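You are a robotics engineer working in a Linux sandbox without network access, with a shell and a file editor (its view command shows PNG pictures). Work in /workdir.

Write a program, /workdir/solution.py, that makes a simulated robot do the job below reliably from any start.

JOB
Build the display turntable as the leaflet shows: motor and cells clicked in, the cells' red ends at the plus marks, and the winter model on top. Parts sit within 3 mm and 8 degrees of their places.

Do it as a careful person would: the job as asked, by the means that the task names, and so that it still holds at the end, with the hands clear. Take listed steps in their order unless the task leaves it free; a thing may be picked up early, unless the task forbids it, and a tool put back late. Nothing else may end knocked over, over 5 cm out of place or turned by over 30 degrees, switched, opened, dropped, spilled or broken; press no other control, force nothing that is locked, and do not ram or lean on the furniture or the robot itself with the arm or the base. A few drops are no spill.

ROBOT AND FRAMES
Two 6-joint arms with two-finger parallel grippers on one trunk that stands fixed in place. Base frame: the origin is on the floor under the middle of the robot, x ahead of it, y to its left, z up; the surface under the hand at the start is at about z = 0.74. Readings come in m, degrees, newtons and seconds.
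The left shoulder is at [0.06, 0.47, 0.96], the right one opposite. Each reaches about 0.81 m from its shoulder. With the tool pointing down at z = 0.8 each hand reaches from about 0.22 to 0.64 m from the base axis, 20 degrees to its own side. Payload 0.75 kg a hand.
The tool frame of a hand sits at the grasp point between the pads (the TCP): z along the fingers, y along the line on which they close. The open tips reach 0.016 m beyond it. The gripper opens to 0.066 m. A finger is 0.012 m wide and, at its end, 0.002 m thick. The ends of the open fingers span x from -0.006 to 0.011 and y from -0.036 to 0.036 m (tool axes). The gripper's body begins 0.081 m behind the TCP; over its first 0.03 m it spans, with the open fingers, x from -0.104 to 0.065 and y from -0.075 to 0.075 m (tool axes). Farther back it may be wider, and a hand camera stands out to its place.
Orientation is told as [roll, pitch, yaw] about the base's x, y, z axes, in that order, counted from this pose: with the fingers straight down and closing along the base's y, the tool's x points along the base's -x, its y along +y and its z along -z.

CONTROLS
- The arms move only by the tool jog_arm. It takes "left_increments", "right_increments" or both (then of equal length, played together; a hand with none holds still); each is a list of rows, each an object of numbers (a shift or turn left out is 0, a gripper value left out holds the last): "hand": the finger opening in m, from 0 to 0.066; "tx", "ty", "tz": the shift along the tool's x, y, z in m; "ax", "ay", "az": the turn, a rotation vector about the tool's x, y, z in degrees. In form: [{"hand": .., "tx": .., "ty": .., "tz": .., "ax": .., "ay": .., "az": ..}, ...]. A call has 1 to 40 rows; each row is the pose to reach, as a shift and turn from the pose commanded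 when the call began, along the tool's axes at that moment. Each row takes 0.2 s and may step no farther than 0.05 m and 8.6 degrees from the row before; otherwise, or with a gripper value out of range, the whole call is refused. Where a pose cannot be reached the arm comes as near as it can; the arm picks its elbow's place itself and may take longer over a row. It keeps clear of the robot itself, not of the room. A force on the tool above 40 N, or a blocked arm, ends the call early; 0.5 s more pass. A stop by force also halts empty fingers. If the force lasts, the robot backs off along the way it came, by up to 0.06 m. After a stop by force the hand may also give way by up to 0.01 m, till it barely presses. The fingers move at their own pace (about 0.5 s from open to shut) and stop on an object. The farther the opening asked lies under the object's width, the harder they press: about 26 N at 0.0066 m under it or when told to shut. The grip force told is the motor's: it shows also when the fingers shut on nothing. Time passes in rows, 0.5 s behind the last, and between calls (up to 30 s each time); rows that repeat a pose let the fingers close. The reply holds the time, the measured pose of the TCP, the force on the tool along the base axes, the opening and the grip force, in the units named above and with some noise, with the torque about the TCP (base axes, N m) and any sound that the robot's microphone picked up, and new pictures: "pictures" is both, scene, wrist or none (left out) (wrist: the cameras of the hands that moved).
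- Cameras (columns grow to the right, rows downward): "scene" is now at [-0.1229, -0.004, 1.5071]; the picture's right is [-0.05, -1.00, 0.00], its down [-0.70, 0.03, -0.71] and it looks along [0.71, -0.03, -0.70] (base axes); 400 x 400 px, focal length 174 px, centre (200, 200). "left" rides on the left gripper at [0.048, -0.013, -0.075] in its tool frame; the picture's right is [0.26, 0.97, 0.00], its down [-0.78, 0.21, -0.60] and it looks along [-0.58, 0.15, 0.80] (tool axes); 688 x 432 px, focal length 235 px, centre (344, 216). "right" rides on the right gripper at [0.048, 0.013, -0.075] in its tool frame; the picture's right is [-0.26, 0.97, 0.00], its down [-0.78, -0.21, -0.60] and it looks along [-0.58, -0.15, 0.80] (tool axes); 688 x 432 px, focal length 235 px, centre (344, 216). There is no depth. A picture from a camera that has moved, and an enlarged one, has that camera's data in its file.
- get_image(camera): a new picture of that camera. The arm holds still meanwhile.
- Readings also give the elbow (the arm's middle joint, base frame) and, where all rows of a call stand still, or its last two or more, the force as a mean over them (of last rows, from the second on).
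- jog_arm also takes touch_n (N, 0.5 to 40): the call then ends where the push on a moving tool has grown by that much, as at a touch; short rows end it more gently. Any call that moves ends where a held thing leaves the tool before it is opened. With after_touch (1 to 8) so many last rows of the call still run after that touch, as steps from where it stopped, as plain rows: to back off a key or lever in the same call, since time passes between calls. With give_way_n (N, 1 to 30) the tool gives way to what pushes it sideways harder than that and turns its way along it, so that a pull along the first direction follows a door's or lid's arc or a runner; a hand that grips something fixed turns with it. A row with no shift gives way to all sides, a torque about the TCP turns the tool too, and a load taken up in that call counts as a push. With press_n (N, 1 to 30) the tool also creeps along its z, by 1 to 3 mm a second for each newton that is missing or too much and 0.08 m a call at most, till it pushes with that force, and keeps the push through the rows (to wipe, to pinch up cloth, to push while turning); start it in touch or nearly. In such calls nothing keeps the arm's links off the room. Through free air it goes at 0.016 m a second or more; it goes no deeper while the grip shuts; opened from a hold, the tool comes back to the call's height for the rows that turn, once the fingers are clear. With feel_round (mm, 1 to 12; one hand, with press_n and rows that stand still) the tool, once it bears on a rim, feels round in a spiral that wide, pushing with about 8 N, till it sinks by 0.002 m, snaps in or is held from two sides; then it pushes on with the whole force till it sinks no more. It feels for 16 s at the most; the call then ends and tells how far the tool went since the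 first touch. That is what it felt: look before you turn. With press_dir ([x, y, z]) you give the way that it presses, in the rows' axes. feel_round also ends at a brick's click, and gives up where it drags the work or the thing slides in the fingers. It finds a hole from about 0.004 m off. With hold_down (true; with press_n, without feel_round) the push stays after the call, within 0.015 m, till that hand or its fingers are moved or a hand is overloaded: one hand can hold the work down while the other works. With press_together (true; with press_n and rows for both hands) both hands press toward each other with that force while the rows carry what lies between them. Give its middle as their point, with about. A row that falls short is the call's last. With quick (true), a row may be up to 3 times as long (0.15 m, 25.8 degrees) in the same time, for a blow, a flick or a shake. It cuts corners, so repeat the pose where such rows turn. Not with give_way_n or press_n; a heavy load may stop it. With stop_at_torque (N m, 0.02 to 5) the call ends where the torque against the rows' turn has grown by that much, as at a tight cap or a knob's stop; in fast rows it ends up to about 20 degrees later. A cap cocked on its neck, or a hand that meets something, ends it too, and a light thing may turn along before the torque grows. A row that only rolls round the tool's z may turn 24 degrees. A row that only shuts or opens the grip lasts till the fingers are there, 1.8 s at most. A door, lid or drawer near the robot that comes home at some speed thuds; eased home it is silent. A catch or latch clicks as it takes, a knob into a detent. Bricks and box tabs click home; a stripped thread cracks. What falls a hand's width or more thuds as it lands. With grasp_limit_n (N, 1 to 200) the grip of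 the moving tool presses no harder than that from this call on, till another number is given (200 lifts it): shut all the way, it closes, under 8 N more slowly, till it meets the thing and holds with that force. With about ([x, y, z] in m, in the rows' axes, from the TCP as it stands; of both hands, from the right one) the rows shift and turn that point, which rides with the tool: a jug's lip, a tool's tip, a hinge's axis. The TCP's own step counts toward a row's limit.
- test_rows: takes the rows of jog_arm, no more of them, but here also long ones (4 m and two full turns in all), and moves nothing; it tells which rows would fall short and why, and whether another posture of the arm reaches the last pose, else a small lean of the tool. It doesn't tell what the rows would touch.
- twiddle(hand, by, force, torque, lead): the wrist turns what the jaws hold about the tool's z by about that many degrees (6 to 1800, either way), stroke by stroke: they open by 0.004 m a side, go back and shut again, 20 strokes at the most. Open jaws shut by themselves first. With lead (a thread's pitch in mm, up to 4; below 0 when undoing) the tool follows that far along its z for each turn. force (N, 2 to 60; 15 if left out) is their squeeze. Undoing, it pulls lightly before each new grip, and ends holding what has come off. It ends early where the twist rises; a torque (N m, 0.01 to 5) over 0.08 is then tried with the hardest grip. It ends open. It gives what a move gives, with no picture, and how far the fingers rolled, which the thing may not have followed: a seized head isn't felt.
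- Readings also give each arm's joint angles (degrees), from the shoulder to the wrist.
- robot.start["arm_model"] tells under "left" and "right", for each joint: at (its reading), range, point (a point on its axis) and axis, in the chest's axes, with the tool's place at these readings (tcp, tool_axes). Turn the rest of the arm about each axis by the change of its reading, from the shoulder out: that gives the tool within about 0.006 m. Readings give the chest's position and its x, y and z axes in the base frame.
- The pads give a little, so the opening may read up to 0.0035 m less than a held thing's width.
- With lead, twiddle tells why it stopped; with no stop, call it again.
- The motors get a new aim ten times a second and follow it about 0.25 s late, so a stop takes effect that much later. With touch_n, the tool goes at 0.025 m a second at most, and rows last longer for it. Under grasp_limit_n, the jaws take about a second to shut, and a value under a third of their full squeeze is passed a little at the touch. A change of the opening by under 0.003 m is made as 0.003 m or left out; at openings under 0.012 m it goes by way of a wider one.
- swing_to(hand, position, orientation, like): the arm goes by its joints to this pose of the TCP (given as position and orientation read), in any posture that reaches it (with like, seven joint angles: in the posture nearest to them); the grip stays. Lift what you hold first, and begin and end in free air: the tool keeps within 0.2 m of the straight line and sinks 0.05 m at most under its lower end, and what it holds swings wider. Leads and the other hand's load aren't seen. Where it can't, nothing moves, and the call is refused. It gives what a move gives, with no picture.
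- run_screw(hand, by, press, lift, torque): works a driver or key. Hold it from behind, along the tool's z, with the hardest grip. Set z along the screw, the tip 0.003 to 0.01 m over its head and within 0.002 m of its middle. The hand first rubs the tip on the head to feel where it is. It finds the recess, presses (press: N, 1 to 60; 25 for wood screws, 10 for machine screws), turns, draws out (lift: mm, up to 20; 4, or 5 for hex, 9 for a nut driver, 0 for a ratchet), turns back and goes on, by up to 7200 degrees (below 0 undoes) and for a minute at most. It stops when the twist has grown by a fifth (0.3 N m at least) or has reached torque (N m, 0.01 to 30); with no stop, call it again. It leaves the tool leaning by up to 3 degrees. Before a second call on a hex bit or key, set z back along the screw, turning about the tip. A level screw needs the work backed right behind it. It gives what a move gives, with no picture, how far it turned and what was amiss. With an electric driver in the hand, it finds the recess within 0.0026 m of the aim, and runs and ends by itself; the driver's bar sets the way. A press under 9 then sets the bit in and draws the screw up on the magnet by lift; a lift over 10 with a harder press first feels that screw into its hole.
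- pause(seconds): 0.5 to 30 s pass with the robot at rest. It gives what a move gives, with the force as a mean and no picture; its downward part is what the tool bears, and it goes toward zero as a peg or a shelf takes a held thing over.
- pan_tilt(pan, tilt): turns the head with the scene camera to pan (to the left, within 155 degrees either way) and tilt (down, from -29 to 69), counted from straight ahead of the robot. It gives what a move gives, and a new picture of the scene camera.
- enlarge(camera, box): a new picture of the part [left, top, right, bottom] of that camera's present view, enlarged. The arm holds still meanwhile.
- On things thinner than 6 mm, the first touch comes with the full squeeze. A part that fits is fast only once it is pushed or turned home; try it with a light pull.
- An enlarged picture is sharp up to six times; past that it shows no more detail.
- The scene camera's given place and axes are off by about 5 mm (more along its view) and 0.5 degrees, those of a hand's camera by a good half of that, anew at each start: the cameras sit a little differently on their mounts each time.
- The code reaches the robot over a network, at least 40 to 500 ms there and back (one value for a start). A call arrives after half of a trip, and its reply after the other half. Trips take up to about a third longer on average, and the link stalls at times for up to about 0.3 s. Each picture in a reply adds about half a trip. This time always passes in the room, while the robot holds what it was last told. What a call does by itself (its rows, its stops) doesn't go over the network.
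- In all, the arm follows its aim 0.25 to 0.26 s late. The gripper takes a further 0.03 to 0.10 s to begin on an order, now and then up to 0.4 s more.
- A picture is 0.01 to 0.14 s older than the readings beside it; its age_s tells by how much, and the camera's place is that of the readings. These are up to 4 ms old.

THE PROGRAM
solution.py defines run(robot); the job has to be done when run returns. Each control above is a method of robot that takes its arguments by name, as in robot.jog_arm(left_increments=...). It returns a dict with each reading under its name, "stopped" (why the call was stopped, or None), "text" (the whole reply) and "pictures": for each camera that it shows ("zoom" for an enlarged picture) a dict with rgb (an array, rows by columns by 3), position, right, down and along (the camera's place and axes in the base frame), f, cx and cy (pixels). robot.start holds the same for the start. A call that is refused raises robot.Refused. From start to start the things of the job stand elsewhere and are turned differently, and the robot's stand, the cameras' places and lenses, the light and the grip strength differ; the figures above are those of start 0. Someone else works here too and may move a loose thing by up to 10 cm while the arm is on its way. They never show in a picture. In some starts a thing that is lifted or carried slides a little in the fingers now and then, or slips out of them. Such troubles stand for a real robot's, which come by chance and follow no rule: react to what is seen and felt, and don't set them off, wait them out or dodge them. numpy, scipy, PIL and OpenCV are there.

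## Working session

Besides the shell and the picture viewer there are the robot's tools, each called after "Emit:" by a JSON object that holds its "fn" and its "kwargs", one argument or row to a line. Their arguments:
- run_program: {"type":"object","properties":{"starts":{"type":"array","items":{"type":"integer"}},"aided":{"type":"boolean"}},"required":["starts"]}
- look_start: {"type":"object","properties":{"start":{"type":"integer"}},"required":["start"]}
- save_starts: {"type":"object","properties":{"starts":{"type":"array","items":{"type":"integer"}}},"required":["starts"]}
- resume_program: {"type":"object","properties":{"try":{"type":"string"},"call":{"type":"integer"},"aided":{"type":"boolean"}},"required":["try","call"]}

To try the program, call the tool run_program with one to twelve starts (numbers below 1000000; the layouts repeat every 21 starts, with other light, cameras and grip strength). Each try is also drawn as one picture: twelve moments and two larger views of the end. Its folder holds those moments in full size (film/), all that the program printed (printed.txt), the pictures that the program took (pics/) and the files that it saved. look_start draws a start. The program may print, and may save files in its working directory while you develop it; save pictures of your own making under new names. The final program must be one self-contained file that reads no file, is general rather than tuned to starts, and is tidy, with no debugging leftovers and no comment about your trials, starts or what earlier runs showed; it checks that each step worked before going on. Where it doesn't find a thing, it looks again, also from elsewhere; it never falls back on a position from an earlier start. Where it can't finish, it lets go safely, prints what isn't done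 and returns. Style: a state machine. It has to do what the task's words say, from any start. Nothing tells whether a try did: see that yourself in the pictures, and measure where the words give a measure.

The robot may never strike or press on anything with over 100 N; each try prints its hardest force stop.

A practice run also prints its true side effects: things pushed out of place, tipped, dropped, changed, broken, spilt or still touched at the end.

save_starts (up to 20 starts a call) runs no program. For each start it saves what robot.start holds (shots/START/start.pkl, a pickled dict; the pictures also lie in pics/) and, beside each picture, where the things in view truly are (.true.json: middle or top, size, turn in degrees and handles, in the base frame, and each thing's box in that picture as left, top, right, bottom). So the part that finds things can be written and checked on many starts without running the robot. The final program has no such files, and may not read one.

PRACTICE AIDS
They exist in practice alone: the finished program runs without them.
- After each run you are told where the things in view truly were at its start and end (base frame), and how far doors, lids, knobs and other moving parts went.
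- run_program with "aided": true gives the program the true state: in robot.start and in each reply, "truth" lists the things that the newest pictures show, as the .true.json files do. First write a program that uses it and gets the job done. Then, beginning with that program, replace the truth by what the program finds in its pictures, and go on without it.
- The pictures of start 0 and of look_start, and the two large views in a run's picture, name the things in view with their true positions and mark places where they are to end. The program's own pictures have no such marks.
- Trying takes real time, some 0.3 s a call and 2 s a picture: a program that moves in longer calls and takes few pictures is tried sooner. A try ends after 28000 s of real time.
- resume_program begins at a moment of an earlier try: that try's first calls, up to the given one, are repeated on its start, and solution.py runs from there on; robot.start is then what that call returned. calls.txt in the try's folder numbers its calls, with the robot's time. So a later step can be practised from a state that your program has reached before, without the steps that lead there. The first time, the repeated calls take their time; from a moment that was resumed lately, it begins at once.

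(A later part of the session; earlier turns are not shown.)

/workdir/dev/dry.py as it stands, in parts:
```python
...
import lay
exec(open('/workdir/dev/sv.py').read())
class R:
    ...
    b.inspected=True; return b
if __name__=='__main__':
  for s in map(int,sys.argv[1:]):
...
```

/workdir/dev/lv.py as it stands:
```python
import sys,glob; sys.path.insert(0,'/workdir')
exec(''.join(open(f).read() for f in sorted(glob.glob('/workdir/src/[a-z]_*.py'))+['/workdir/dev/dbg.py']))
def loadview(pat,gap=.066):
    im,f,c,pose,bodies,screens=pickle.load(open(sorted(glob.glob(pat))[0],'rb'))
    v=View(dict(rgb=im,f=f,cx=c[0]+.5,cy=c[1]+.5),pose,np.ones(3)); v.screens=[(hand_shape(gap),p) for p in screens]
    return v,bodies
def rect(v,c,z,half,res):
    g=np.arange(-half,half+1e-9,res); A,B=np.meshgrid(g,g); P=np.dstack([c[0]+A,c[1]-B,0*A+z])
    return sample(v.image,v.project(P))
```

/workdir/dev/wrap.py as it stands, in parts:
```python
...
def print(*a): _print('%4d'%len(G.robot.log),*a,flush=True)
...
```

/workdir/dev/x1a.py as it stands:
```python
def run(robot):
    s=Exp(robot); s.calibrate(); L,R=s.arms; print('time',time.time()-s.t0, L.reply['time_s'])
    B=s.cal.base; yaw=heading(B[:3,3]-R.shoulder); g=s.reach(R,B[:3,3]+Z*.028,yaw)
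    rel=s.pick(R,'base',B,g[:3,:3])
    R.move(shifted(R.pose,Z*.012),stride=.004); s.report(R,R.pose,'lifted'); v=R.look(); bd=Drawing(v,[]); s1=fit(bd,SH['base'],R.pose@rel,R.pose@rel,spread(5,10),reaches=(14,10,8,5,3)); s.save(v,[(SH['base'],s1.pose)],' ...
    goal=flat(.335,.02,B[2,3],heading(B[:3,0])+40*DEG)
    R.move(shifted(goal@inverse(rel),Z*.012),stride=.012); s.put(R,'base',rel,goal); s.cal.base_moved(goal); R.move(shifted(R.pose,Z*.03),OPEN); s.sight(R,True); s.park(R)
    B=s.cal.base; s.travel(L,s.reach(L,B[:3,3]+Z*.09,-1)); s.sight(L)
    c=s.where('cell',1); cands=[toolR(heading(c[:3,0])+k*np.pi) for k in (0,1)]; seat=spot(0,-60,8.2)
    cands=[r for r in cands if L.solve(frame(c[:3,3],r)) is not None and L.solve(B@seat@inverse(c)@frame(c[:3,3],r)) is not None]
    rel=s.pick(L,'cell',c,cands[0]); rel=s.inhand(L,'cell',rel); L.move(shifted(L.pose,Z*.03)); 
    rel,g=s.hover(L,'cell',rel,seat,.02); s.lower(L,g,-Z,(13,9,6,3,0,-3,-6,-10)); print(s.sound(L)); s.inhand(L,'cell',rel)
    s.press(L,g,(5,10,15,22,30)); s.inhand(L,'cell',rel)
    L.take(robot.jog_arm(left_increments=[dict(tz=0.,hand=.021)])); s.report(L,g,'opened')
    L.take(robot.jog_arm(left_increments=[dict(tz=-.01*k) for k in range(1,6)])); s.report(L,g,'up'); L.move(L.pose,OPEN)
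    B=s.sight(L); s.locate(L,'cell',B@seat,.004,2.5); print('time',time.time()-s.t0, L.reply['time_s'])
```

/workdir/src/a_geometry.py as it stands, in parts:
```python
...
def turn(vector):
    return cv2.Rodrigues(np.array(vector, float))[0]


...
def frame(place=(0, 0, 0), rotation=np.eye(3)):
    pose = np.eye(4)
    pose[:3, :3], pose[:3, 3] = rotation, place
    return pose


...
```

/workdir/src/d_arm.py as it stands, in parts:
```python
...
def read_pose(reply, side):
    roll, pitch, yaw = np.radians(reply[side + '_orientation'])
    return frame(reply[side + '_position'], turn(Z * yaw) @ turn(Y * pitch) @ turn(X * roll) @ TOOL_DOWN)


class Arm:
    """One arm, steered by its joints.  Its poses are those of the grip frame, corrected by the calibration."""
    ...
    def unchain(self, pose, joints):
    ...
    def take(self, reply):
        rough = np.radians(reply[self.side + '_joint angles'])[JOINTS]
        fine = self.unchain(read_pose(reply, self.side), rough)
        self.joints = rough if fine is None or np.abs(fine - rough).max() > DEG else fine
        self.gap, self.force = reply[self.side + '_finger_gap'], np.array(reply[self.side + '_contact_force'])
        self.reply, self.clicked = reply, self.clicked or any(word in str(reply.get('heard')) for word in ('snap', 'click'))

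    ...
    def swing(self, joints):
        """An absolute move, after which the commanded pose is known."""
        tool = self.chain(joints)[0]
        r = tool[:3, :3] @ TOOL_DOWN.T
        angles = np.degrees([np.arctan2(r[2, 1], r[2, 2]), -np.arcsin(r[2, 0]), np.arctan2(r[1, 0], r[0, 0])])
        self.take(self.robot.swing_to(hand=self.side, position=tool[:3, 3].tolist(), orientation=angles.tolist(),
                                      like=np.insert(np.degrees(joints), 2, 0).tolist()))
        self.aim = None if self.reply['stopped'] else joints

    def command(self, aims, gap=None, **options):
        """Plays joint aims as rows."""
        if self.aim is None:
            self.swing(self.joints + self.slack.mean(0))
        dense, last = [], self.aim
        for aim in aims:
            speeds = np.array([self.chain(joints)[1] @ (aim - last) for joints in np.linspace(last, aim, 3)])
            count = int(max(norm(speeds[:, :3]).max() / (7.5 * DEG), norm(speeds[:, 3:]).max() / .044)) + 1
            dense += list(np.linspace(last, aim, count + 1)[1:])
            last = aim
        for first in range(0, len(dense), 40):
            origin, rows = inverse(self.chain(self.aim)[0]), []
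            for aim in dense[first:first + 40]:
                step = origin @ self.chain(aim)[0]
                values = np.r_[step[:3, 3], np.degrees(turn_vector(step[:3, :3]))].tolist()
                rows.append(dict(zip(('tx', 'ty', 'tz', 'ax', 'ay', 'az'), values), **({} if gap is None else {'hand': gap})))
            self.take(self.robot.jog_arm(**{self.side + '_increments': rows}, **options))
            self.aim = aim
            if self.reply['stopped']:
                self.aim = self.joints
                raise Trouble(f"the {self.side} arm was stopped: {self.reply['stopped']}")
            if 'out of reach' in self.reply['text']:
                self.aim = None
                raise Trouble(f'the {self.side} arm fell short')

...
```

```bash
cd /workdir; sed -n 1,118p runs/017_start4/printed.txt | cut -c1-200
```

```text
   0 SURVEY t=0/0
  11     platter 0.92 model 0.93 large gear 0.93 cell 0.96 cell 0.87 roller 0.92 roller 0.83 roller 0.78 small gear 0.84 motor 0.72
  11 CALIBRATE t=3/17
  18     base right 0.98 528 mm[23.56 10.57 0.67] deg[-1.5 -2.6 0.9] surprise 1.3
  20     base right 0.98 728 mm[-1.77 -0.19 -0.29] deg[0.2 -0.0 0.0] surprise 1.0
  22     base right 0.98 805 mm[-0.54 0.60 -0.32] deg[0.0 0.2 0.1] surprise 1.2
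  24     base right 0.93 822 mm[-0.21 0.40 0.42] deg[0.0 -0.1 0.0] surprise 1.1
  26     base right 0.99 443 mm[0.02 -0.69 -0.34] deg[-0.1 0.0 -0.1] surprise 1.1
  29     base left 0.96 574 mm[7.73 -14.28 0.34] deg[-1.9 -0.1 -2.2] surprise 1.3
  31     base left 0.99 787 mm[-0.83 0.27 0.09] deg[0.3 0.3 0.1] surprise 1.0
  33     base left 0.97 746 mm[0.23 0.79 -0.02] deg[0.4 0.2 -0.1] surprise 1.7
  35     base left 0.96 818 mm[0.09 -0.09 0.18] deg[0.1 -0.3 -0.1] surprise 1.0
  37     base left 0.97 489 mm[0.39 0.34 -0.70] deg[-0.3 -0.3 0.1] surprise 1.8
  37     [ 0.31  0.01 -0.21 -1.07  1.36  1.74 -0.97 -0.08  0.08  2.89  0.59 -1.21] table 739.6 [16.46 10.93 -0.41]
  37 CHOOSE t=87/73
  37 FETCH t=87/73 small gear left spot [0.3  0.19 0.74] cost 0.0 pitch 0 [308.5 149.6 739.6 | -0.0 0.0 0.0]
  39     loose small gear 0.94 0.95 mm[-3.74 1.01 0.00] deg[-0.0 -0.0 -0.0] z 0.0
  41     loose small gear 0.91 0.93 mm[0.67 0.17 0.00] deg[0.0 0.0 -0.0] z 0.0
  43     sink mm[-0.87 0.25 8.98] deg[-0.0 0.1 0.2] F [-0.6  1.4  2.4] | 1
  46     sink mm[-0.79 0.62 -0.13] deg[0.1 0.0 0.2] F [-1.4  2.2  4.9] | 3
  48 SET_DOWN t=101/83
  56     sink mm[1.22 -0.96 -0.19] deg[-0.2 -0.3 0.1] F [-4.   4.7 15.5] | 6
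  59 CHOOSE t=114/96
  59 FETCH t=114/97 base right spot [0.33 0.04 0.74] cost 2.3 pitch -16 [466.7 -14.4 747.6 | 0.0 0.0 -92.6]
  63     base right 0.98 713 mm[0.12 -0.34 0.00] deg[-0.1 -0.1 0.0] surprise 0.7
  66     base right 0.97 791 mm[0.13 -0.36 -0.08] deg[-0.1 -0.0 -0.0] surprise 0.9
  69     sink mm[-1.16 -1.69 6.93] deg[-0.4 0.4 -0.1] F [ 0.5 -0.5  1.6] | 2
  71     sink mm[-1.80 -1.37 -3.63] deg[-0.7 0.8 -0.0] F [-2.8 -3.9  1.6] | 2
  82 SET_DOWN t=145/120
  87 set_down: the right arm was stopped: stopped in row 4 (right hand): the force on the tool passed its limit at 40 N (the readings are from after the stop); the commanded pose is now the measured o
  87 RECOVER t=152/129
  91 SURVEY t=157/133
 101     platter 0.91 model 0.91 large gear 0.94 cell 0.98 cell 0.96 roller 0.94 roller 0.88 roller 0.78 small gear 0.91 motor 0.76
 101 CHOOSE t=162/150
 101 FETCH t=162/151 base right spot [0.33 0.04 0.74] cost 1.0 pitch -8 [443.4 -40.1 747.7 | 0.0 0.0 -90.8]
 104     base right 0.96 723 mm[-0.31 -0.12 -0.05] deg[-0.0 0.0 0.4] surprise 0.1
 112     base right 0.98 802 mm[0.16 -0.42 0.06] deg[0.0 -0.0 -0.0] surprise 1.0
 117     sink mm[0.15 -1.09 8.80] deg[-1.2 0.7 0.3] F [-3.6 -6.4 -0.1] | 4
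 120     sink mm[-0.97 -1.78 -0.08] deg[-1.0 0.8 0.4] F [-5.1 -5.8  0.4] | 3
 123 SET_DOWN t=203/176
 141     sink mm[1.34 -0.54 -0.75] deg[-0.3 -0.1 0.3] F [-1.9 -3.1  7. ] | 4
 146     base right 0.98 568 mm[0.28 0.41 -1.06] deg[-0.1 -0.0 0.6] surprise 2.0
 148     base right 0.98 731 mm[-0.10 0.11 -0.29] deg[-0.0 -0.0 0.0] surprise 0.7
 150     base right 0.97 784 mm[0.10 0.10 -0.20] deg[-0.0 -0.0 0.1] surprise 0.6
 152     base right 0.93 784 mm[0.01 0.18 -0.11] deg[-0.0 0.0 0.0] surprise 0.5
 154     base right 0.96 388 mm[0.28 0.21 0.17] deg[0.1 -0.1 -0.1] surprise 0.9
 157     base left 0.94 593 mm[0.37 -0.89 -0.90] deg[0.1 -0.1 0.0] surprise 1.8
 159     base left 0.97 763 mm[-0.50 0.35 0.27] deg[0.1 0.1 0.0] surprise 1.4
 161     base left 0.97 805 mm[0.02 0.31 0.31] deg[0.1 0.0 0.1] surprise 1.1
 163     base left 0.97 789 mm[-0.21 -0.14 0.05] deg[0.1 -0.2 -0.0] surprise 0.9
 165     base left 0.97 468 mm[0.56 0.13 -0.39] deg[-0.2 -0.3 0.2] surprise 1.8
 165 CHOOSE t=291/247
 165 FETCH t=291/247 cell left seat cost 1.3 pitch 0 [443.2 291.1 746.4 | -0.1 -5.3 -3.1]
 167     loose cell 0.61 0.91 mm[-4.21 2.17 3.67] deg[-0.2 -3.7 -0.6] z 10.9
 169     loose cell 0.62 0.57 0.42 0.58 mm[-0.51 0.92 -0.00] deg[0.0 0.0 -0.7] z 10.9
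 173     sink mm[0.53 0.76 8.23] deg[-0.1 0.0 0.3] F [-2.1  1.4  1.8] | 3
 178     sink mm[-0.73 1.55 0.27] deg[0.2 0.4 -0.1] F [-2.5  1.2  1. ] | 5
 185 SEAT t=315/264
 189     held cell 0.54 0.79 0.79 0.79 0.35 0.21 0.79 0.57 mm[0.05 0.04 -1.04] deg[-0.0 1.8 -0.3] gap 12.9
 190     base left 0.99 835 mm[0.44 1.19 -0.33] deg[0.3 0.0 0.0] surprise 2.8
 195     held cell 0.52 0.25 0.71 0.72 0.26 0.16 0.14 0.71 mm[-0.01 0.00 0.00] deg[-0.0 0.0 -0.1] gap 12.9
 196     base left 0.99 814 mm[0.48 0.31 0.29] deg[0.1 -0.0 -0.1] surprise 1.8
 216       HEARD snap
 219     sink mm[-0.30 0.09 0.40] deg[0.8 0.0 0.2] F [-6.6  9.6 18.8] | 0.1,1.1,18.0 -1.6,0.3,17.4 -0.0,-1.4,17.7 0.3,2.3,17.5 0.7,0.5,17.8 -0.9,-0.7,17.8 -1.1,0.6,17.4 1.2,1.0,18.5 0.7,0.6,18.5 -0.1,
 223 CHECK t=362/313
 225     base left 0.97 839 mm[-0.12 0.11 -0.13] deg[0.1 -0.1 -0.1] surprise 0.9
 226     sits cell True 0.76 mm[0.26 0.26 0.18] deg[0.4 -1.0 -0.8]
 226 CHOOSE t=363/316
 226 FETCH t=363/316 cell left seat cost 0.5 pitch 0 [472.9 205.3 746.7 | -0.0 -0.0 -146.7]
 230     loose cell 0.90 0.96 mm[-2.50 1.58 0.01] deg[-0.0 0.0 0.5] z 6.7
 234     loose cell 0.40 0.62 0.50 0.60 mm[0.80 0.67 2.25] deg[0.1 -0.1 0.1] z 9.0
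 237     sink mm[-0.35 1.35 8.20] deg[0.5 0.1 -0.0] F [-3.   1.1  2.2] | 2
 240     sink mm[0.25 -0.24 0.84] deg[0.0 -0.1 0.2] F [-2.2  1.4  1.4] | 3
 242 SEAT t=384/331
 245 seat: the left arm was stopped: stopped in row 5 (left hand): the held thing left the tool; the commanded pose is now the measured one
 245 RECOVER t=392/339
 249 SURVEY t=397/342
 259     platter 0.91 model 0.93 large gear 0.95 cell 0.88 roller 0.92 roller 0.90 roller 0.80 small gear 0.91 motor 0.77
 259 CHOOSE t=401/357
 259 FETCH t=401/357 cell left seat cost 5.3 pitch 0 [263.2 42.6 755.0 | -0.0 -0.0 -119.2]
 261     loose cell 0.45 0.95 mm[-7.28 -1.86 6.27] deg[-1.7 0.9 -0.2] z 21.3
 267     loose cell 0.69 0.64 0.41 0.61 mm[0.07 0.15 -0.00] deg[0.0 -0.0 0.3] z 21.3
 271     sink mm[0.27 -1.15 8.92] deg[0.2 -0.0 -0.2] F [-0.9  2.1  0.9] | 3
 275     sink mm[1.00 -1.12 -0.16] deg[0.2 -0.0 -0.1] F [-2.4  2.8  2.9] | 4
 278 SEAT t=437/378
 282     held cell 0.34 0.59 0.62 0.60 0.32 0.11 0.19 0.37 mm[1.05 -0.00 -1.51] deg[-0.0 0.7 -0.1] gap 12.9
 283     base left 0.96 781 mm[0.68 0.13 0.14] deg[0.1 -0.2 0.1] surprise 2.2
 285     held cell 0.41 0.65 0.66 0.64 0.36 0.20 0.20 0.64 mm[-0.15 0.00 0.22] deg[-0.0 0.6 -0.1] gap 12.9
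 286     base left 0.95 795 mm[0.34 0.19 0.04] deg[0.1 -0.1 0.1] surprise 1.5
 299       HEARD snap
 303     sink mm[0.06 0.26 1.18] deg[0.7 0.2 0.0] F [-4.6  7.9 14.3] | 0.1,-1.9,17.5 -1.3,1.2,15.1 0.3,-2.2,15.3 0.1,0.9,14.6 -0.3,-3.1,15.2 0.9,-0.8,14.6 0.2,0.6,14.3 0.4,0.2,12.2 -0.8,1.3,8.1 -0.4,0
 307 CHECK t=470/419
 309     base left 0.97 807 mm[-0.00 -0.51 0.07] deg[0.0 -0.1 0.1] surprise 1.5
 310     sits cell True 0.89 mm[0.28 0.34 0.26] deg[0.6 -0.8 -0.3]
 310 CHOOSE t=471/421
 310 FETCH t=471/422 motor left seat cost 0.2 pitch 0 [431.4 154.0 740.0 | -0.0 0.0 -0.0]
 314     loose motor 0.53 0.70 mm[0.92 -1.38 0.09] deg[-5.0 -8.8 2.1] z -0.3
 320     loose motor 0.57 0.54 0.63 0.74 0.07 0.09 mm[-3.04 2.36 0.27] deg[5.0 8.8 -2.1] z 0.0
 324     loose motor 0.62 0.53 0.64 0.50 0.09 0.13 mm[-0.43 -0.62 -0.01] deg[0.0 0.0 -2.1] z -0.0
 328     sink mm[-0.19 -0.55 8.22] deg[0.2 0.4 0.0] F [-0.6  0.8  1.6] | 3
 331     sink mm[-0.94 0.07 -0.54] deg[0.4 0.6 0.0] F [-1.5  0.7  1.4] | 3
 333 SEAT t=499/440
 337     held motor 0.69 mm[0.88 0.13 -0.49] deg[0.4 1.2 0.0] gap 22.4
 338     base left 0.86 420 mm[-0.03 -1.15 0.77] deg[-0.0 -0.1 0.1] surprise 2.8
 351     sink mm[0.14 -0.06 -0.60] deg[0.5 0.5 0.2] F [-6.1  8.2 16.2] | -1.8,1.3,17.3 -1.7,0.8,17.1 0.1,-0.3,17.0 0.3,-2.2,14.0 -0.7,0.2,11.5 1.2,-1.6,8.9 -0.3,0.2,7.2 1.3,-1.5,5.5 -0.5,-0.2,3.1 0.2,
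 352     press 8 dz 0.2 F [ 1.2 -2.2  8.8]
 353     press 14 dz -0.1 F [ 1.1 -1.  11.2]
 354       HEARD snap
 354     press 22 dz -1.0 F [ 3.6 -4.8 17.1]
 358 CHECK t=532/476
 360     base left 0.87 535 mm[-0.11 -0.58 0.28] deg[-0.0 0.0 -0.0] surprise 1.5
 361     sits motor False 0.71 mm[2.03 -0.66 -3.36] deg[-1.9 -4.0 -0.5]
 361 check: the motor does not sit in its place
 361 RECOVER t=533/479
 365 SURVEY t=538/482
 375     platter 0.93 model 0.96 large gear 0.94 roller 0.94 roller 0.82 roller 0.74 small gear 0.93 motor 0.74
 375 CHOOSE t=542/500
 375 FETCH t=542/500 motor left seat cost 0.3 pitch 0 [361.2 97.1 747.8 | -0.0 0.0 0.0]
```

```bash
cd /workdir; sed -n '119,$p' runs/017_start4/printed.txt | grep -v -E "^ *[0-9]+ +base (left|right) 0.(8|9)|CHOOSE|RECOVER|SURVEY|platter 0.9. model|press " | sed -e 's/ deg\[[^]]*\] F/ F/' | cut -c1-150 | awk 'NR<=150' | cut -c1-135 | grep -v "sink.*| [0-9]$" | head -120
```

```text
 377     loose motor 0.75 0.75 mm[-3.11 0.18 -0.01] deg[-0.0 0.0 -0.0] z 8.0
 379     loose motor 0.76 0.80 mm[0.34 0.28 -0.00] deg[-0.0 0.0 0.0] z 8.0
 388 SEAT t=573/518
 393     held motor 0.74 mm[1.10 0.01 0.05] deg[0.0 5.8 -0.0] gap 22.4
 394 seat: the base is not where it was
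 395 SET_DOWN t=581/531
 397       HEARD pop
 410 set_down: something is under the motor
 424 FETCH t=613/586 motor left seat cost 0.2 pitch 0 [400.7 173.9 747.8 | -0.0 -0.0 -0.0]
 426     loose motor 0.64 0.63 0.65 0.61 0.35 0.53 mm[-6.17 -3.13 0.00] deg[-0.0 0.0 -0.0] z 8.0
 432     loose motor 0.49 0.63 0.49 0.62 0.38 0.39 mm[0.96 1.61 6.19] deg[-2.9 -6.7 -2.5] z 14.2
 445 SEAT t=653/611
 449     held motor 0.70 mm[2.06 0.13 -1.27] deg[0.7 3.8 -0.0] gap 22.8
 458     held motor 0.74 mm[1.82 0.04 -0.23] deg[0.3 4.9 -0.0] gap 22.8
 465     held motor 0.66 mm[-0.88 -0.00 0.63] deg[0.3 -1.7 -0.0] gap 22.8
 469     held motor 0.70 mm[-0.52 -0.04 0.24] deg[0.2 -1.2 -0.0] gap 22.8
 491     sink mm[0.69 -0.51 -1.15] F [-5.8  6.2 15.2] | -1.8,-1.6,13.9 -1.5,-0.9,14.3 -1.3,-0.9,14.3 -1.3,-0.9,14.3 -0.7,-0.2,14.3 0.1,
 500 CHECK t=713/682
 503     sits motor True 0.75 mm[1.94 0.92 -1.86] deg[1.3 -2.2 1.7]
 503 FETCH t=714/685 large gear left seat cost 2.1 pitch -16 [568.1 154.9 737.7 | -1.2 4.5 1.2]
 506     loose large gear 0.59 0.96 mm[-3.19 1.61 4.34] deg[1.9 -2.1 1.0] z 2.0
 508     loose large gear 0.94 0.92 mm[-0.08 0.39 -0.01] deg[-0.0 -0.0 -0.0] z 2.0
 519 SEAT t=732/700
 524     held large gear 0.81 mm[1.42 -0.11 -0.98] deg[0.0 -0.4 -0.0] gap 16.7
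 528     held large gear 0.88 mm[-0.02 -0.04 0.14] deg[0.1 -0.2 -0.0] gap 16.7
 546     sink mm[1.19 -1.77 31.93] F [-2.1  3.2  8.8] | -1.3,0.0,37.1 -1.2,-0.1,37.1 -1.1,-0.2,37.1 0.2,-1.6,37.5 -1.9,-1.0,37.1 0.8,0.
 548     held large gear 0.90 mm[0.10 -0.04 -0.03] deg[0.1 0.4 -0.0] gap 16.7
 552     held large gear 0.87 mm[0.01 -0.02 -0.04] deg[0.1 0.1 -0.0] gap 16.7
 565     sink mm[0.42 -1.31 31.46] F [-2.4  1.9 11. ] | 0.8,-2.7,41.5 -1.2,-1.8,40.6 -1.5,-1.3,40.4 -1.5,-1.3,40.4 -1.4,-1.2,40.3 -0.6,
 567     held large gear 0.86 mm[-0.01 -0.02 -0.08] deg[0.0 -0.4 -0.0] gap 16.7
 576     sink mm[0.26 -2.06 31.39] F [-0.9  0.9  9.6] | -0.2,-2.8,37.7 0.2,-0.7,37.2 0.3,-0.4,33.7 1.2,-2.1,32.3 -0.6,-0.9,31.6 0.2,-2.
 578     held large gear 0.85 mm[0.22 -0.04 -0.13] deg[0.0 1.1 0.0] gap 16.7
 581     held large gear 0.87 mm[-0.13 0.02 0.13] deg[0.1 -0.3 -0.0] gap 16.7
 594     sink mm[-0.50 -1.65 24.72] F [-6.3  6.7 17.7] | -0.0,0.1,39.7 0.4,-0.1,36.6 -0.8,-1.0,33.4 -1.0,-0.1,31.0 -0.1,-1.1,30.3 0.1,-
 596     held large gear 0.82 mm[2.35 -0.11 -1.27] deg[0.3 12.9 -0.2] gap 16.7
 608     held large gear 0.92 mm[0.12 -0.07 -0.17] deg[0.2 0.9 -0.1] gap 16.7
 628     sink mm[-0.39 -2.72 31.11] F [-2.5  1.6 10.8] | -2.5,-0.8,41.2 -2.4,-0.8,41.4 0.2,-1.4,42.6 -1.8,-1.0,41.7 -0.3,-1.8,42.8 -1.7
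 629     held large gear 0.90 mm[0.19 -0.04 -0.32] deg[-0.0 0.8 0.0] gap 16.7
 641     held large gear 0.91 mm[-0.04 -0.01 0.12] deg[0.1 0.4 -0.0] gap 16.7
 664     sink mm[0.63 -3.46 30.89] F [ 0.7 -0.1 10. ] | -0.5,-2.9,43.3 -0.2,-1.9,43.4 -0.5,-1.7,43.2 -0.6,-1.6,43.3 -0.3,-1.3,43.0 -2.1
 665     held large gear 0.92 mm[0.59 0.04 -0.61] deg[-0.0 4.1 0.0] gap 16.7
 669     held large gear 0.98 mm[-0.16 0.00 0.40] deg[-0.0 -0.0 0.0] gap 16.7
 689     sink mm[-0.17 -4.13 30.89] F [-1.1  2.   9.8] | -2.9,0.2,35.4 -2.1,-1.6,36.7 -1.7,-1.2,36.9 -0.3,-0.9,37.2 -0.2,-1.0,37.4 -2.8
 690     held large gear 0.92 mm[0.04 0.01 -0.16] deg[0.0 -0.0 -0.0] gap 16.7
 702     held large gear 0.98 mm[-0.07 0.03 0.24] deg[-0.1 -0.0 0.1] gap 16.7
 714     held large gear 0.97 mm[-0.01 -0.00 0.03] deg[-0.0 -0.0 0.0] gap 16.7
 726     held large gear 0.99 mm[0.01 -0.02 -0.05] deg[-0.0 0.2 0.0] gap 16.7
 754     sink mm[-0.09 -3.31 31.03] F [-2.8  3.4 10.3] | -1.8,-1.2,39.2 -2.1,-1.6,39.5 -2.4,-3.1,39.7 -2.3,-3.9,40.1 -2.1,-3.8,40.1 -1.
 755     held large gear 0.92 mm[0.06 -0.00 -0.17] deg[-0.0 -0.1 0.0] gap 16.7
 767     held large gear 0.99 mm[0.20 0.01 -0.08] deg[0.0 1.1 -0.0] gap 16.7
 779     held large gear 1.00 mm[-0.01 0.00 0.07] deg[-0.0 -0.1 0.0] gap 16.7
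 798     sink mm[1.43 -3.52 34.26] F [-1.3 -0.2  9.7] | -1.4,-2.0,39.6 -1.0,-1.6,39.6 -2.3,-2.4,39.2 -1.0,-2.3,40.0 -1.2,-1.7,39.3 0.4,
 799     held large gear 0.95 mm[2.72 -0.01 1.64] deg[-0.1 3.6 0.1] gap 16.3
 811     held large gear 0.98 mm[-0.14 -0.02 0.29] deg[-0.1 -0.2 0.1] gap 16.3
 823     held large gear 0.97 mm[0.00 0.02 -0.01] deg[-0.0 -0.0 0.0] gap 16.3
 844     sink mm[1.57 -0.36 0.05] F [-9.   9.6 19.2] | 1.8,-0.7,41.7 -0.2,-1.2,40.9 0.6,-0.6,41.0 0.6,-0.5,41.0 -0.7,-1.1,37.4 -1.5,-1.
 846 CHECK t=1070/1131
 849     sits large gear True 0.94 mm[-1.47 -0.50 0.95] deg[-0.3 0.6 0.9]
 849 choose: the small gear cannot be taken where it lies
 859 choose: the small gear cannot be taken where it lies
 868 choose: the small gear cannot be taken where it lies
 877 choose: the small gear cannot be taken where it lies
 886 choose: the small gear cannot be taken where it lies
 895 choose: the small gear cannot be taken where it lies
 904 choose: the small gear cannot be taken where it lies
 913 choose: the small gear cannot be taken where it lies
 922 FETCH t=1082/1289 small gear left seat cost 0.0 pitch 0 [306.3 188.3 738.0 | -3.1 7.9 4.6]
 924     loose small gear 0.84 0.95 mm[-5.82 -1.95 0.02] deg[0.0 -0.0 0.0] z -1.7
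 929     loose small gear 0.62 0.94 mm[-0.18 0.89 1.82] deg[3.0 -7.8 -3.0] z 0.1
 937 SEAT t=1201/1308
 941     held small gear 0.81 mm[1.81 -0.03 -1.50] deg[-0.2 1.4 0.0] gap 12.6
 944     held small gear 0.81 mm[0.08 -0.01 -0.14] deg[-0.1 0.4 0.0] gap 12.6
 956     sink mm[-0.63 0.64 1.93] F [-8.5  7.3 20.5] | -1.0,-0.0,21.5 -0.5,-0.5,21.6 1.7,0.9,18.2 -0.2,1.0,17.4 -1.3,0.5,12.6 -0.9,0.7,
 959 CHECK t=1225/1343
 962     sits small gear True 0.84 mm[-0.89 -0.39 2.30] deg[-2.5 4.2 -0.2]
 962 FETCH t=1227/1347 roller left seat cost 2.0 pitch 0 [523.9 365.9 748.7 | 0.0 0.0 -104.2]
 965     loose roller 0.87 0.87 mm[0.33 4.46 -0.01] deg[0.0 -0.0 -5.5] z 8.9
 976     loose roller 0.84 0.83 mm[0.06 -0.04 -0.01] deg[0.0 -0.0 0.1] z 8.8
 992 SEAT t=1267/1374
 996     held roller 0.07 0.66 0.65 0.67 0.09 0.08 0.65 0.15 mm[-0.26 0.07 -0.72] deg[0.0 0.6 -0.1] gap 16.3
1008     held roller 0.07 0.05 0.65 0.67 0.08 0.08 0.48 0.17 mm[0.06 0.03 -0.11] deg[0.0 -0.1 -0.2] gap 16.3
1012     held roller 0.10 0.05 0.69 0.68 0.11 0.08 0.69 0.20 mm[-0.09 0.02 0.21] deg[0.0 0.3 -0.1] gap 16.3
1017     sink mm[-0.03 0.37 14.15] F [-7.3  6.6 19.2] | 1.2,-0.1,15.2 -0.4,0.6,14.5 -0.1,0.5,14.3 -0.0,0.4,14.1
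1018     held roller 0.10 0.01 0.67 0.65 0.09 0.09 0.52 0.18 mm[0.03 -0.01 -0.08] deg[-0.0 -0.1 -0.1] gap 16.3
1022     sink mm[0.13 0.58 14.76] F [-8.8  9.2 18.4] | 0.0,0.8,14.7 0.0,0.7,14.8 0.1,0.6,14.8
1023     held roller 0.08 0.00 0.67 0.66 0.08 0.08 0.49 0.13 mm[0.02 0.02 -0.04] deg[0.0 -0.0 -0.1] gap 16.3
1042     sink mm[-0.09 -2.55 13.36] F [-0.8  0.3 12. ] | -0.6,1.4,14.8 -0.5,0.1,15.3 1.0,-4.6,14.6 -0.5,-4.1,14.6 -0.5,-4.0,14.6 -0.5,-
1043     held roller 0.08 0.05 0.65 0.61 0.10 0.08 0.64 0.18 mm[-0.01 0.02 -0.05] deg[0.0 0.1 -0.1] gap 16.3
1050     held roller 0.08 0.04 0.66 0.64 0.07 0.08 0.69 0.19 mm[-0.05 -0.00 0.11] deg[0.0 0.3 -0.0] gap 16.3
1069     sink mm[-0.50 -1.99 2.86] F [-11.3   9.6  21.1] | -0.7,-1.4,15.1 -0.7,-1.4,15.1 -0.7,-1.4,15.1 -0.8,-1.4,15.1 -0.8,-1.4,15.1 -
1072 CHECK t=1350/1553
1075     sits roller True 0.79 mm[-0.04 -0.70 1.22] deg[0.8 0.1 -0.1]
1075 FETCH t=1351/1556 roller left seat cost 9.5 pitch 8 [549.9 298.8 748.7 | 0.0 -0.0 100.6]
1078     loose roller 0.86 0.86 mm[0.24 2.69 -0.00] deg[0.0 0.0 -4.1] z 8.5
1085     loose roller 0.79 0.82 0.81 0.82 0.20 0.51 mm[0.04 0.05 0.56] deg[0.0 -0.0 179.9] z 9.0
1103 SEAT t=1394/1581
1107     held roller 0.82 mm[0.30 0.03 -0.96] deg[0.0 0.2 -0.3] gap 16.7
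1108 seat: the base is not where it was
1109 SET_DOWN t=1405/1592
1126 FETCH t=1426/1611 roller left seat cost 1.5 pitch 0 [280.0 200.0 749.2 | 0.0 0.0 135.0]
1128     loose roller 0.77 0.87 0.85 0.86 0.21 0.55 mm[-0.02 -0.58 -0.01] deg[0.0 -0.0 -179.4] z 9.0
1131     loose roller 0.71 0.82 0.70 0.80 0.30 0.49 mm[-0.03 0.03 -0.04] deg[-0.0 -0.0 -0.5] z 8.9
1146 SEAT t=1451/1632
1150     held roller 0.82 mm[-0.46 0.09 0.61] deg[-0.0 0.5 -0.2] gap 16.7
1159     held roller 0.09 0.05 0.74 0.75 0.21 0.09 0.20 0.12 mm[-0.03 0.05 0.08] deg[-0.0 0.1 -0.2] gap 16.7
1160     base left 0.79 330 mm[-0.21 -0.27 -0.31] deg[0.1 -0.2 -0.3] surprise 1.9
1164     sink mm[-0.52 -0.45 12.38] F [-6.1 10.3 19.9] | -0.7,-0.2,12.6 -0.7,-0.3,12.5 -0.7,-0.4,12.5 -0.5,-0.5,12.4
1165     held roller 0.09 0.03 0.76 0.76 0.23 0.07 0.20 0.10 mm[0.03 -0.00 -0.08] deg[0.0 -0.1 -0.2] gap 16.7
1181     sink mm[-0.78 -1.37 12.51] F [-8.8  8.6 20.3] | -1.2,-0.3,12.7 -1.2,-0.3,12.7 -1.1,-0.6,12.7 -1.0,-0.6,12.7 -1.1,-0.8,12.6 -1.
1182     held roller 0.09 0.04 0.77 0.73 0.22 0.04 0.21 0.12 mm[0.03 -0.00 -0.07] deg[-0.0 -0.1 -0.1] gap 16.7
1183     base left 0.79 340 mm[1.08 -0.80 -0.20] deg[0.2 -0.1 0.1] surprise 3.5
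1199     sink mm[0.35 -1.84 10.26] F [-8.9 10.8 19.5] | -1.2,0.4,12.4 -1.2,0.3,12.4 -1.1,0.2,12.4 -1.1,0.1,12.4 -1.1,0.0,12.4 -1.2,-0.2
1201     held roller 0.09 0.04 0.69 0.69 0.21 0.06 0.20 0.09 mm[0.11 -0.02 -0.27] deg[-0.0 -0.2 -0.0] gap 16.7
1213     held roller 0.10 0.11 0.78 0.77 0.23 0.07 0.20 0.12 mm[-0.11 0.04 0.30] deg[0.0 0.2 -0.0] gap 16.7
1214     base left 0.79 343 mm[0.09 -0.22 -0.31] deg[-0.1 -0.1 0.1] surprise 1.0
1236     sink mm[-0.01 -1.55 0.10] F [-3.9  7.5 18.1] | -1.5,-0.3,13.2 -0.5,-2.5,13.1 -1.4,-1.0,13.3 0.7,-1.0,13.1 -0.3,-0.2,12.9 0.6,-
1239 CHECK t=1548/1834
1242     sits roller True 0.76 mm[-0.76 -0.39 0.87] deg[1.9 1.1 -0.0]
1242 FETCH t=1550/1837 roller left spot [0.51 0.18 0.74] cost 12.8 pitch -32 [675.0 176.0 748.7 | 0.0 -0.0 15.6]
1245     loose roller 0.76 0.76 0.18 0.39 0.25 0.25 mm[4.94 2.87 0.02] deg[-0.0 0.0 3.0] z 8.6
```

```bash
cd /workdir; cat > dev/aims.py <<'E'
exec(open('/workdir/dev/sv.py').read())
class R: pass
def replay(run,st):
    r=R(); r.start=pickle.load(open(f'/workdir/shots/{st%21}/start.pkl','rb')); A={s:Arm(r,s) for s in ('left','right')}; C={}; out=[]
    for i,(n,k,rep) in enumerate(pickle.load(open(glob.glob(f'/workdir/runs/{run}_start{st}/log.pkl')[0],'rb'))):
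        if n=='swing_to':
            s=k['hand']; C[s]=read_pose({s+'_position':k['position'],s+'_orientation':k['orientation']},s); rows=0
        elif n=='jog_arm':
            s='left' if 'left_increments' in k else 'right'; w=k[s+'_increments'][-1]; rows=len(k[s+'_increments'])
            C[s]=C[s]@frame([w.get(x,0) for x in('tx','ty','tz')],turn(np.radians([w.get(x,0) for x in('ax','ay','az')])))
        else: continue
        a=A[s]; a.take(rep)
        if rep['stopped']: C[s]=read_pose(rep,s)
        aim=a.unchain(C[s],a.joints); out.append((i+1,s,rows,a.joints,aim,rep))
    return out,A
if __name__=='__main__':
    out,A=replay(sys.argv[1],int(sys.argv[2])); rs=[tuple(map(int,x.split('-'))) for x in sys.argv[3:]]; last={}
    for i,s,rows,q,aim,rep in out:
        if any(a<=i<=b for a,b in rs) and s in last:
            f=lambda v:' '.join('%5.2f'%x for x in np.degrees(v))
            print(i,s[0],rows,'daim',f(aim-last[s][1]),'| dq',f(q-last[s][0]),'| lag',f(aim-q),'| F',rep[s+'_contact_force'],*(['q',np.round(np.degrees(q))] if any(i==a or i==a+1 for a,b in rs) else []))
        last[s]=q,aim
E
python3 dev/aims.py 017 4 82-88 197-210 1006-1022
```

```text
82 r 2 daim -0.00 -0.24 -0.31 -0.67  0.71 -0.05 | dq  0.06 -0.19 -0.15 -0.45  0.83 -0.16 | lag  0.04 -4.44 -1.89 -0.24  0.15  0.12 | F [7.1, 7.1, -13.1] q [49. 53. 55. -5. 59.  2.]
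83 r 6 daim  0.00 -2.33 -2.08 -0.49  4.92 -0.50 | dq -0.01  0.00 -2.86 -0.45  5.01 -0.69 | lag  0.05 -6.78 -1.11 -0.28  0.06  0.31 | F [11.1, 13.0, -15.6] q [49. 53. 52. -5. 64.  2.]
84 r 4 daim -0.00  1.16 -2.46 -0.59  3.59 -0.65 | dq  0.02 -0.02 -1.65 -0.72  3.25 -0.18 | lag  0.03 -5.60 -1.92 -0.15  0.40 -0.16 | F [9.4, 10.6, -14.2]
85 r 3 daim -0.00  0.61 -1.28 -0.88  2.36 -0.17 | dq  0.01 -0.07 -0.66 -0.98  1.92 -0.03 | lag  0.02 -4.93 -2.55 -0.05  0.84 -0.31 | F [7.9, 9.0, -12.8]
86 r 3 daim -0.00  0.21 -0.43 -1.17  1.50 -0.05 | dq -0.02 -0.08 -1.08 -0.85  1.84 -0.15 | lag  0.04 -4.63 -1.90 -0.37  0.50 -0.20 | F [5.2, 6.9, -12.1]
87 r 6 daim  2.18  3.71 10.53 -1.93 -8.08  7.07 | dq  2.22 -0.92  8.62 -2.30 -7.58  6.87 | lag  0.00  0.00  0.00  0.00  0.00  0.00 | F [-5.1, -5.9, -0.3]
197 l 2 daim -0.00  0.00 -0.05  0.03  0.95  0.39 | dq  0.03  0.06 -0.08 -0.07  0.24  0.12 | lag  0.37 -0.33 -0.07 -0.29  0.07  0.58 | F [0.5, -0.8, -0.2] q [ 67.  37.  92. -19.  44. -12.]
198 l 2 daim  0.00 -0.00  0.00  0.49 -1.03  0.15 | dq  0.07  0.01  0.08  0.43 -0.21  0.15 | lag  0.30 -0.33 -0.15 -0.23 -0.76  0.58 | F [-0.1, -0.2, 0.8] q [ 67.  37.  92. -19.  44. -12.]
199 l 2 daim -0.06  0.00 -0.00 -0.56 -0.17  0.09 | dq  0.02  0.01  0.02 -0.60 -0.57  0.68 | lag  0.22 -0.34 -0.17 -0.19 -0.36 -0.02 | F [0.7, -1.2, 0.2]
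200 l 2 daim -0.38 -0.00  0.00  0.35  0.74 -0.49 | dq -0.20  0.02 -0.10  0.37  0.99 -0.93 | lag  0.04 -0.36 -0.07 -0.21 -0.62  0.43 | F [-1.9, 3.9, 0.5]
201 l 2 daim  0.44 -0.00  0.00 -0.24 -0.48  0.25 | dq -0.01  0.01 -0.06  0.02 -0.40 -0.12 | lag  0.49 -0.37 -0.01 -0.47 -0.69  0.79 | F [-0.4, 2.8, 0.9]
202 l 2 daim  0.05  0.00 -0.00 -0.03  0.05  0.15 | dq  0.18  0.05 -0.13  0.15  0.06  0.17 | lag  0.36 -0.43  0.12 -0.65 -0.70  0.77 | F [-1.8, 2.9, 1.1]
203 l 2 daim -0.05  0.00 -0.00 -0.06  0.67 -0.02 | dq  0.05  0.05 -0.02 -0.14  0.38  0.15 | lag  0.26 -0.48  0.14 -0.57 -0.42  0.60 | F [-0.9, 2.0, 1.1]
204 l 2 daim -0.39 -0.00 -0.02 -0.04 -0.50  0.01 | dq -0.29 -0.03 -0.20  0.10  0.18 -0.30 | lag  0.15 -0.45  0.32 -0.71 -1.09  0.92 | F [-2.2, 5.0, 1.0]
205 l 2 daim  0.42  0.00 -0.20  0.13  0.27 -0.15 | dq  0.08  0.03 -0.05 -0.00  0.04  0.07 | lag  0.50 -0.47  0.17 -0.58 -0.87  0.70 | F [-0.4, 2.3, 0.4]
206 l 2 daim  0.05  0.00 -0.05  0.02  0.07 -0.02 | dq  0.13  0.04 -0.03 -0.02  0.02  0.14 | lag  0.42 -0.51  0.15 -0.54 -0.82  0.54 | F [-1.5, 3.3, 0.0]
207 l 2 daim -0.01  0.69 -0.03 -0.10 -0.30  0.16 | dq  0.08  0.49 -0.06 -0.13 -0.45  0.40 | lag  0.32 -0.32  0.18 -0.50 -0.67  0.31 | F [-0.9, 2.4, 2.1]
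208 l 2 daim -0.38 -0.00 -0.06  0.01  0.51 -0.34 | dq -0.24  0.02  0.03 -0.03  0.01 -0.13 | lag  0.19 -0.34  0.09 -0.47 -0.17  0.11 | F [-0.6, 1.0, 1.4]
209 l 2 daim  0.38  0.51 -0.00 -0.15 -0.91  0.55 | dq  0.08  0.33  0.02 -0.17 -0.59  0.04 | lag  0.50 -0.16  0.07 -0.45 -0.49  0.62 | F [-0.2, 0.0, 0.8]
210 l 2 daim  0.00  0.31 -0.00 -0.05 -0.05  0.16 | dq  0.05  0.39 -0.02 -0.20 -0.12  0.32 | lag  0.45 -0.23  0.08 -0.29 -0.42  0.47 | F [-1.7, 2.0, 1.3]
1006 l 2 daim  0.02 -0.00 -0.00  0.00  0.00 -0.00 | dq  0.00  0.00  0.00  0.00  0.00  0.00 | lag -0.15  0.27 -0.14 -1.37  0.38  0.84 | F [-0.9, 0.7, 4.0] q [37. 32. 98.  9. 33. 69.]
1007 l 2 daim  0.02 -0.00 -0.00  0.00  0.00 -0.00 | dq -0.00  0.00 -0.00 -0.00  0.00 -0.00 | lag -0.14  0.27 -0.14 -1.37  0.38  0.84 | F [-1.9, 2.0, 4.3] q [37. 32. 98.  9. 33. 69.]
1010 l 2 daim -0.18  0.00 -0.00  0.44 -0.67 -0.89 | dq -0.02  0.02 -0.04  0.11  0.05 -0.61 | lag -0.30  0.25 -0.10 -1.04 -0.34  0.56 | F [-3.9, 2.3, 4.2]
1011 l 2 daim -0.03 -0.00 -0.00 -0.04  0.11  0.44 | dq -0.29 -0.04  0.08  0.32 -0.31  0.18 | lag -0.04  0.29 -0.18 -1.40  0.08  0.82 | F [-0.3, 0.5, 2.6]
1014 l 2 daim  0.43  0.36 -0.00 -0.70 -0.53  0.58 | dq  0.18  0.02 -0.04 -0.78 -0.03  0.62 | lag  0.21  0.63 -0.14 -1.32 -0.42  0.78 | F [-2.4, 3.3, 11.1]
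1015 l 2 daim  0.00 -0.33  0.00 -0.08  1.00  0.09 | dq  0.02  0.05 -0.05 -0.02  0.54  0.10 | lag  0.18  0.25 -0.09 -1.38  0.05  0.77 | F [-2.8, 2.5, 4.0]
1016 l 2 daim  0.09  0.74 -0.00  0.06 -0.83 -0.08 | dq  0.08  0.04 -0.01 -0.36 -0.11  0.32 | lag  0.20  0.95 -0.08 -0.96 -0.67  0.38 | F [-6.7, 6.8, 13.8]
1017 l 2 daim -0.00  0.34  0.00  0.01 -0.02 -0.31 | dq  0.02 -0.01  0.07 -0.04 -0.18 -0.08 | lag  0.18  1.30 -0.15 -0.91 -0.51  0.15 | F [-7.3, 6.6, 19.2]
1020 l 2 daim -0.05 -0.56 -0.00  1.31 -0.26 -0.52 | dq -0.33 -0.01  0.06  1.27 -0.10 -1.33 | lag  0.45  0.75 -0.21 -0.87 -0.66  0.96 | F [-5.7, 7.8, 14.2]
1021 l 2 daim  0.00  0.22 -0.00 -1.04 -0.09  0.31 | dq  0.19 -0.01 -0.02 -0.78 -0.04  0.63 | lag  0.27  0.98 -0.19 -1.13 -0.72  0.64 | F [-10.5, 9.2, 17.3]
1022 l 2 daim -0.00  0.31  0.00  0.00  0.03 -0.01 | dq  0.03  0.01 -0.02 -0.13 -0.02  0.01 | lag  0.23  1.28 -0.17 -1.00 -0.67  0.62 | F [-8.8, 9.2, 18.4]
```

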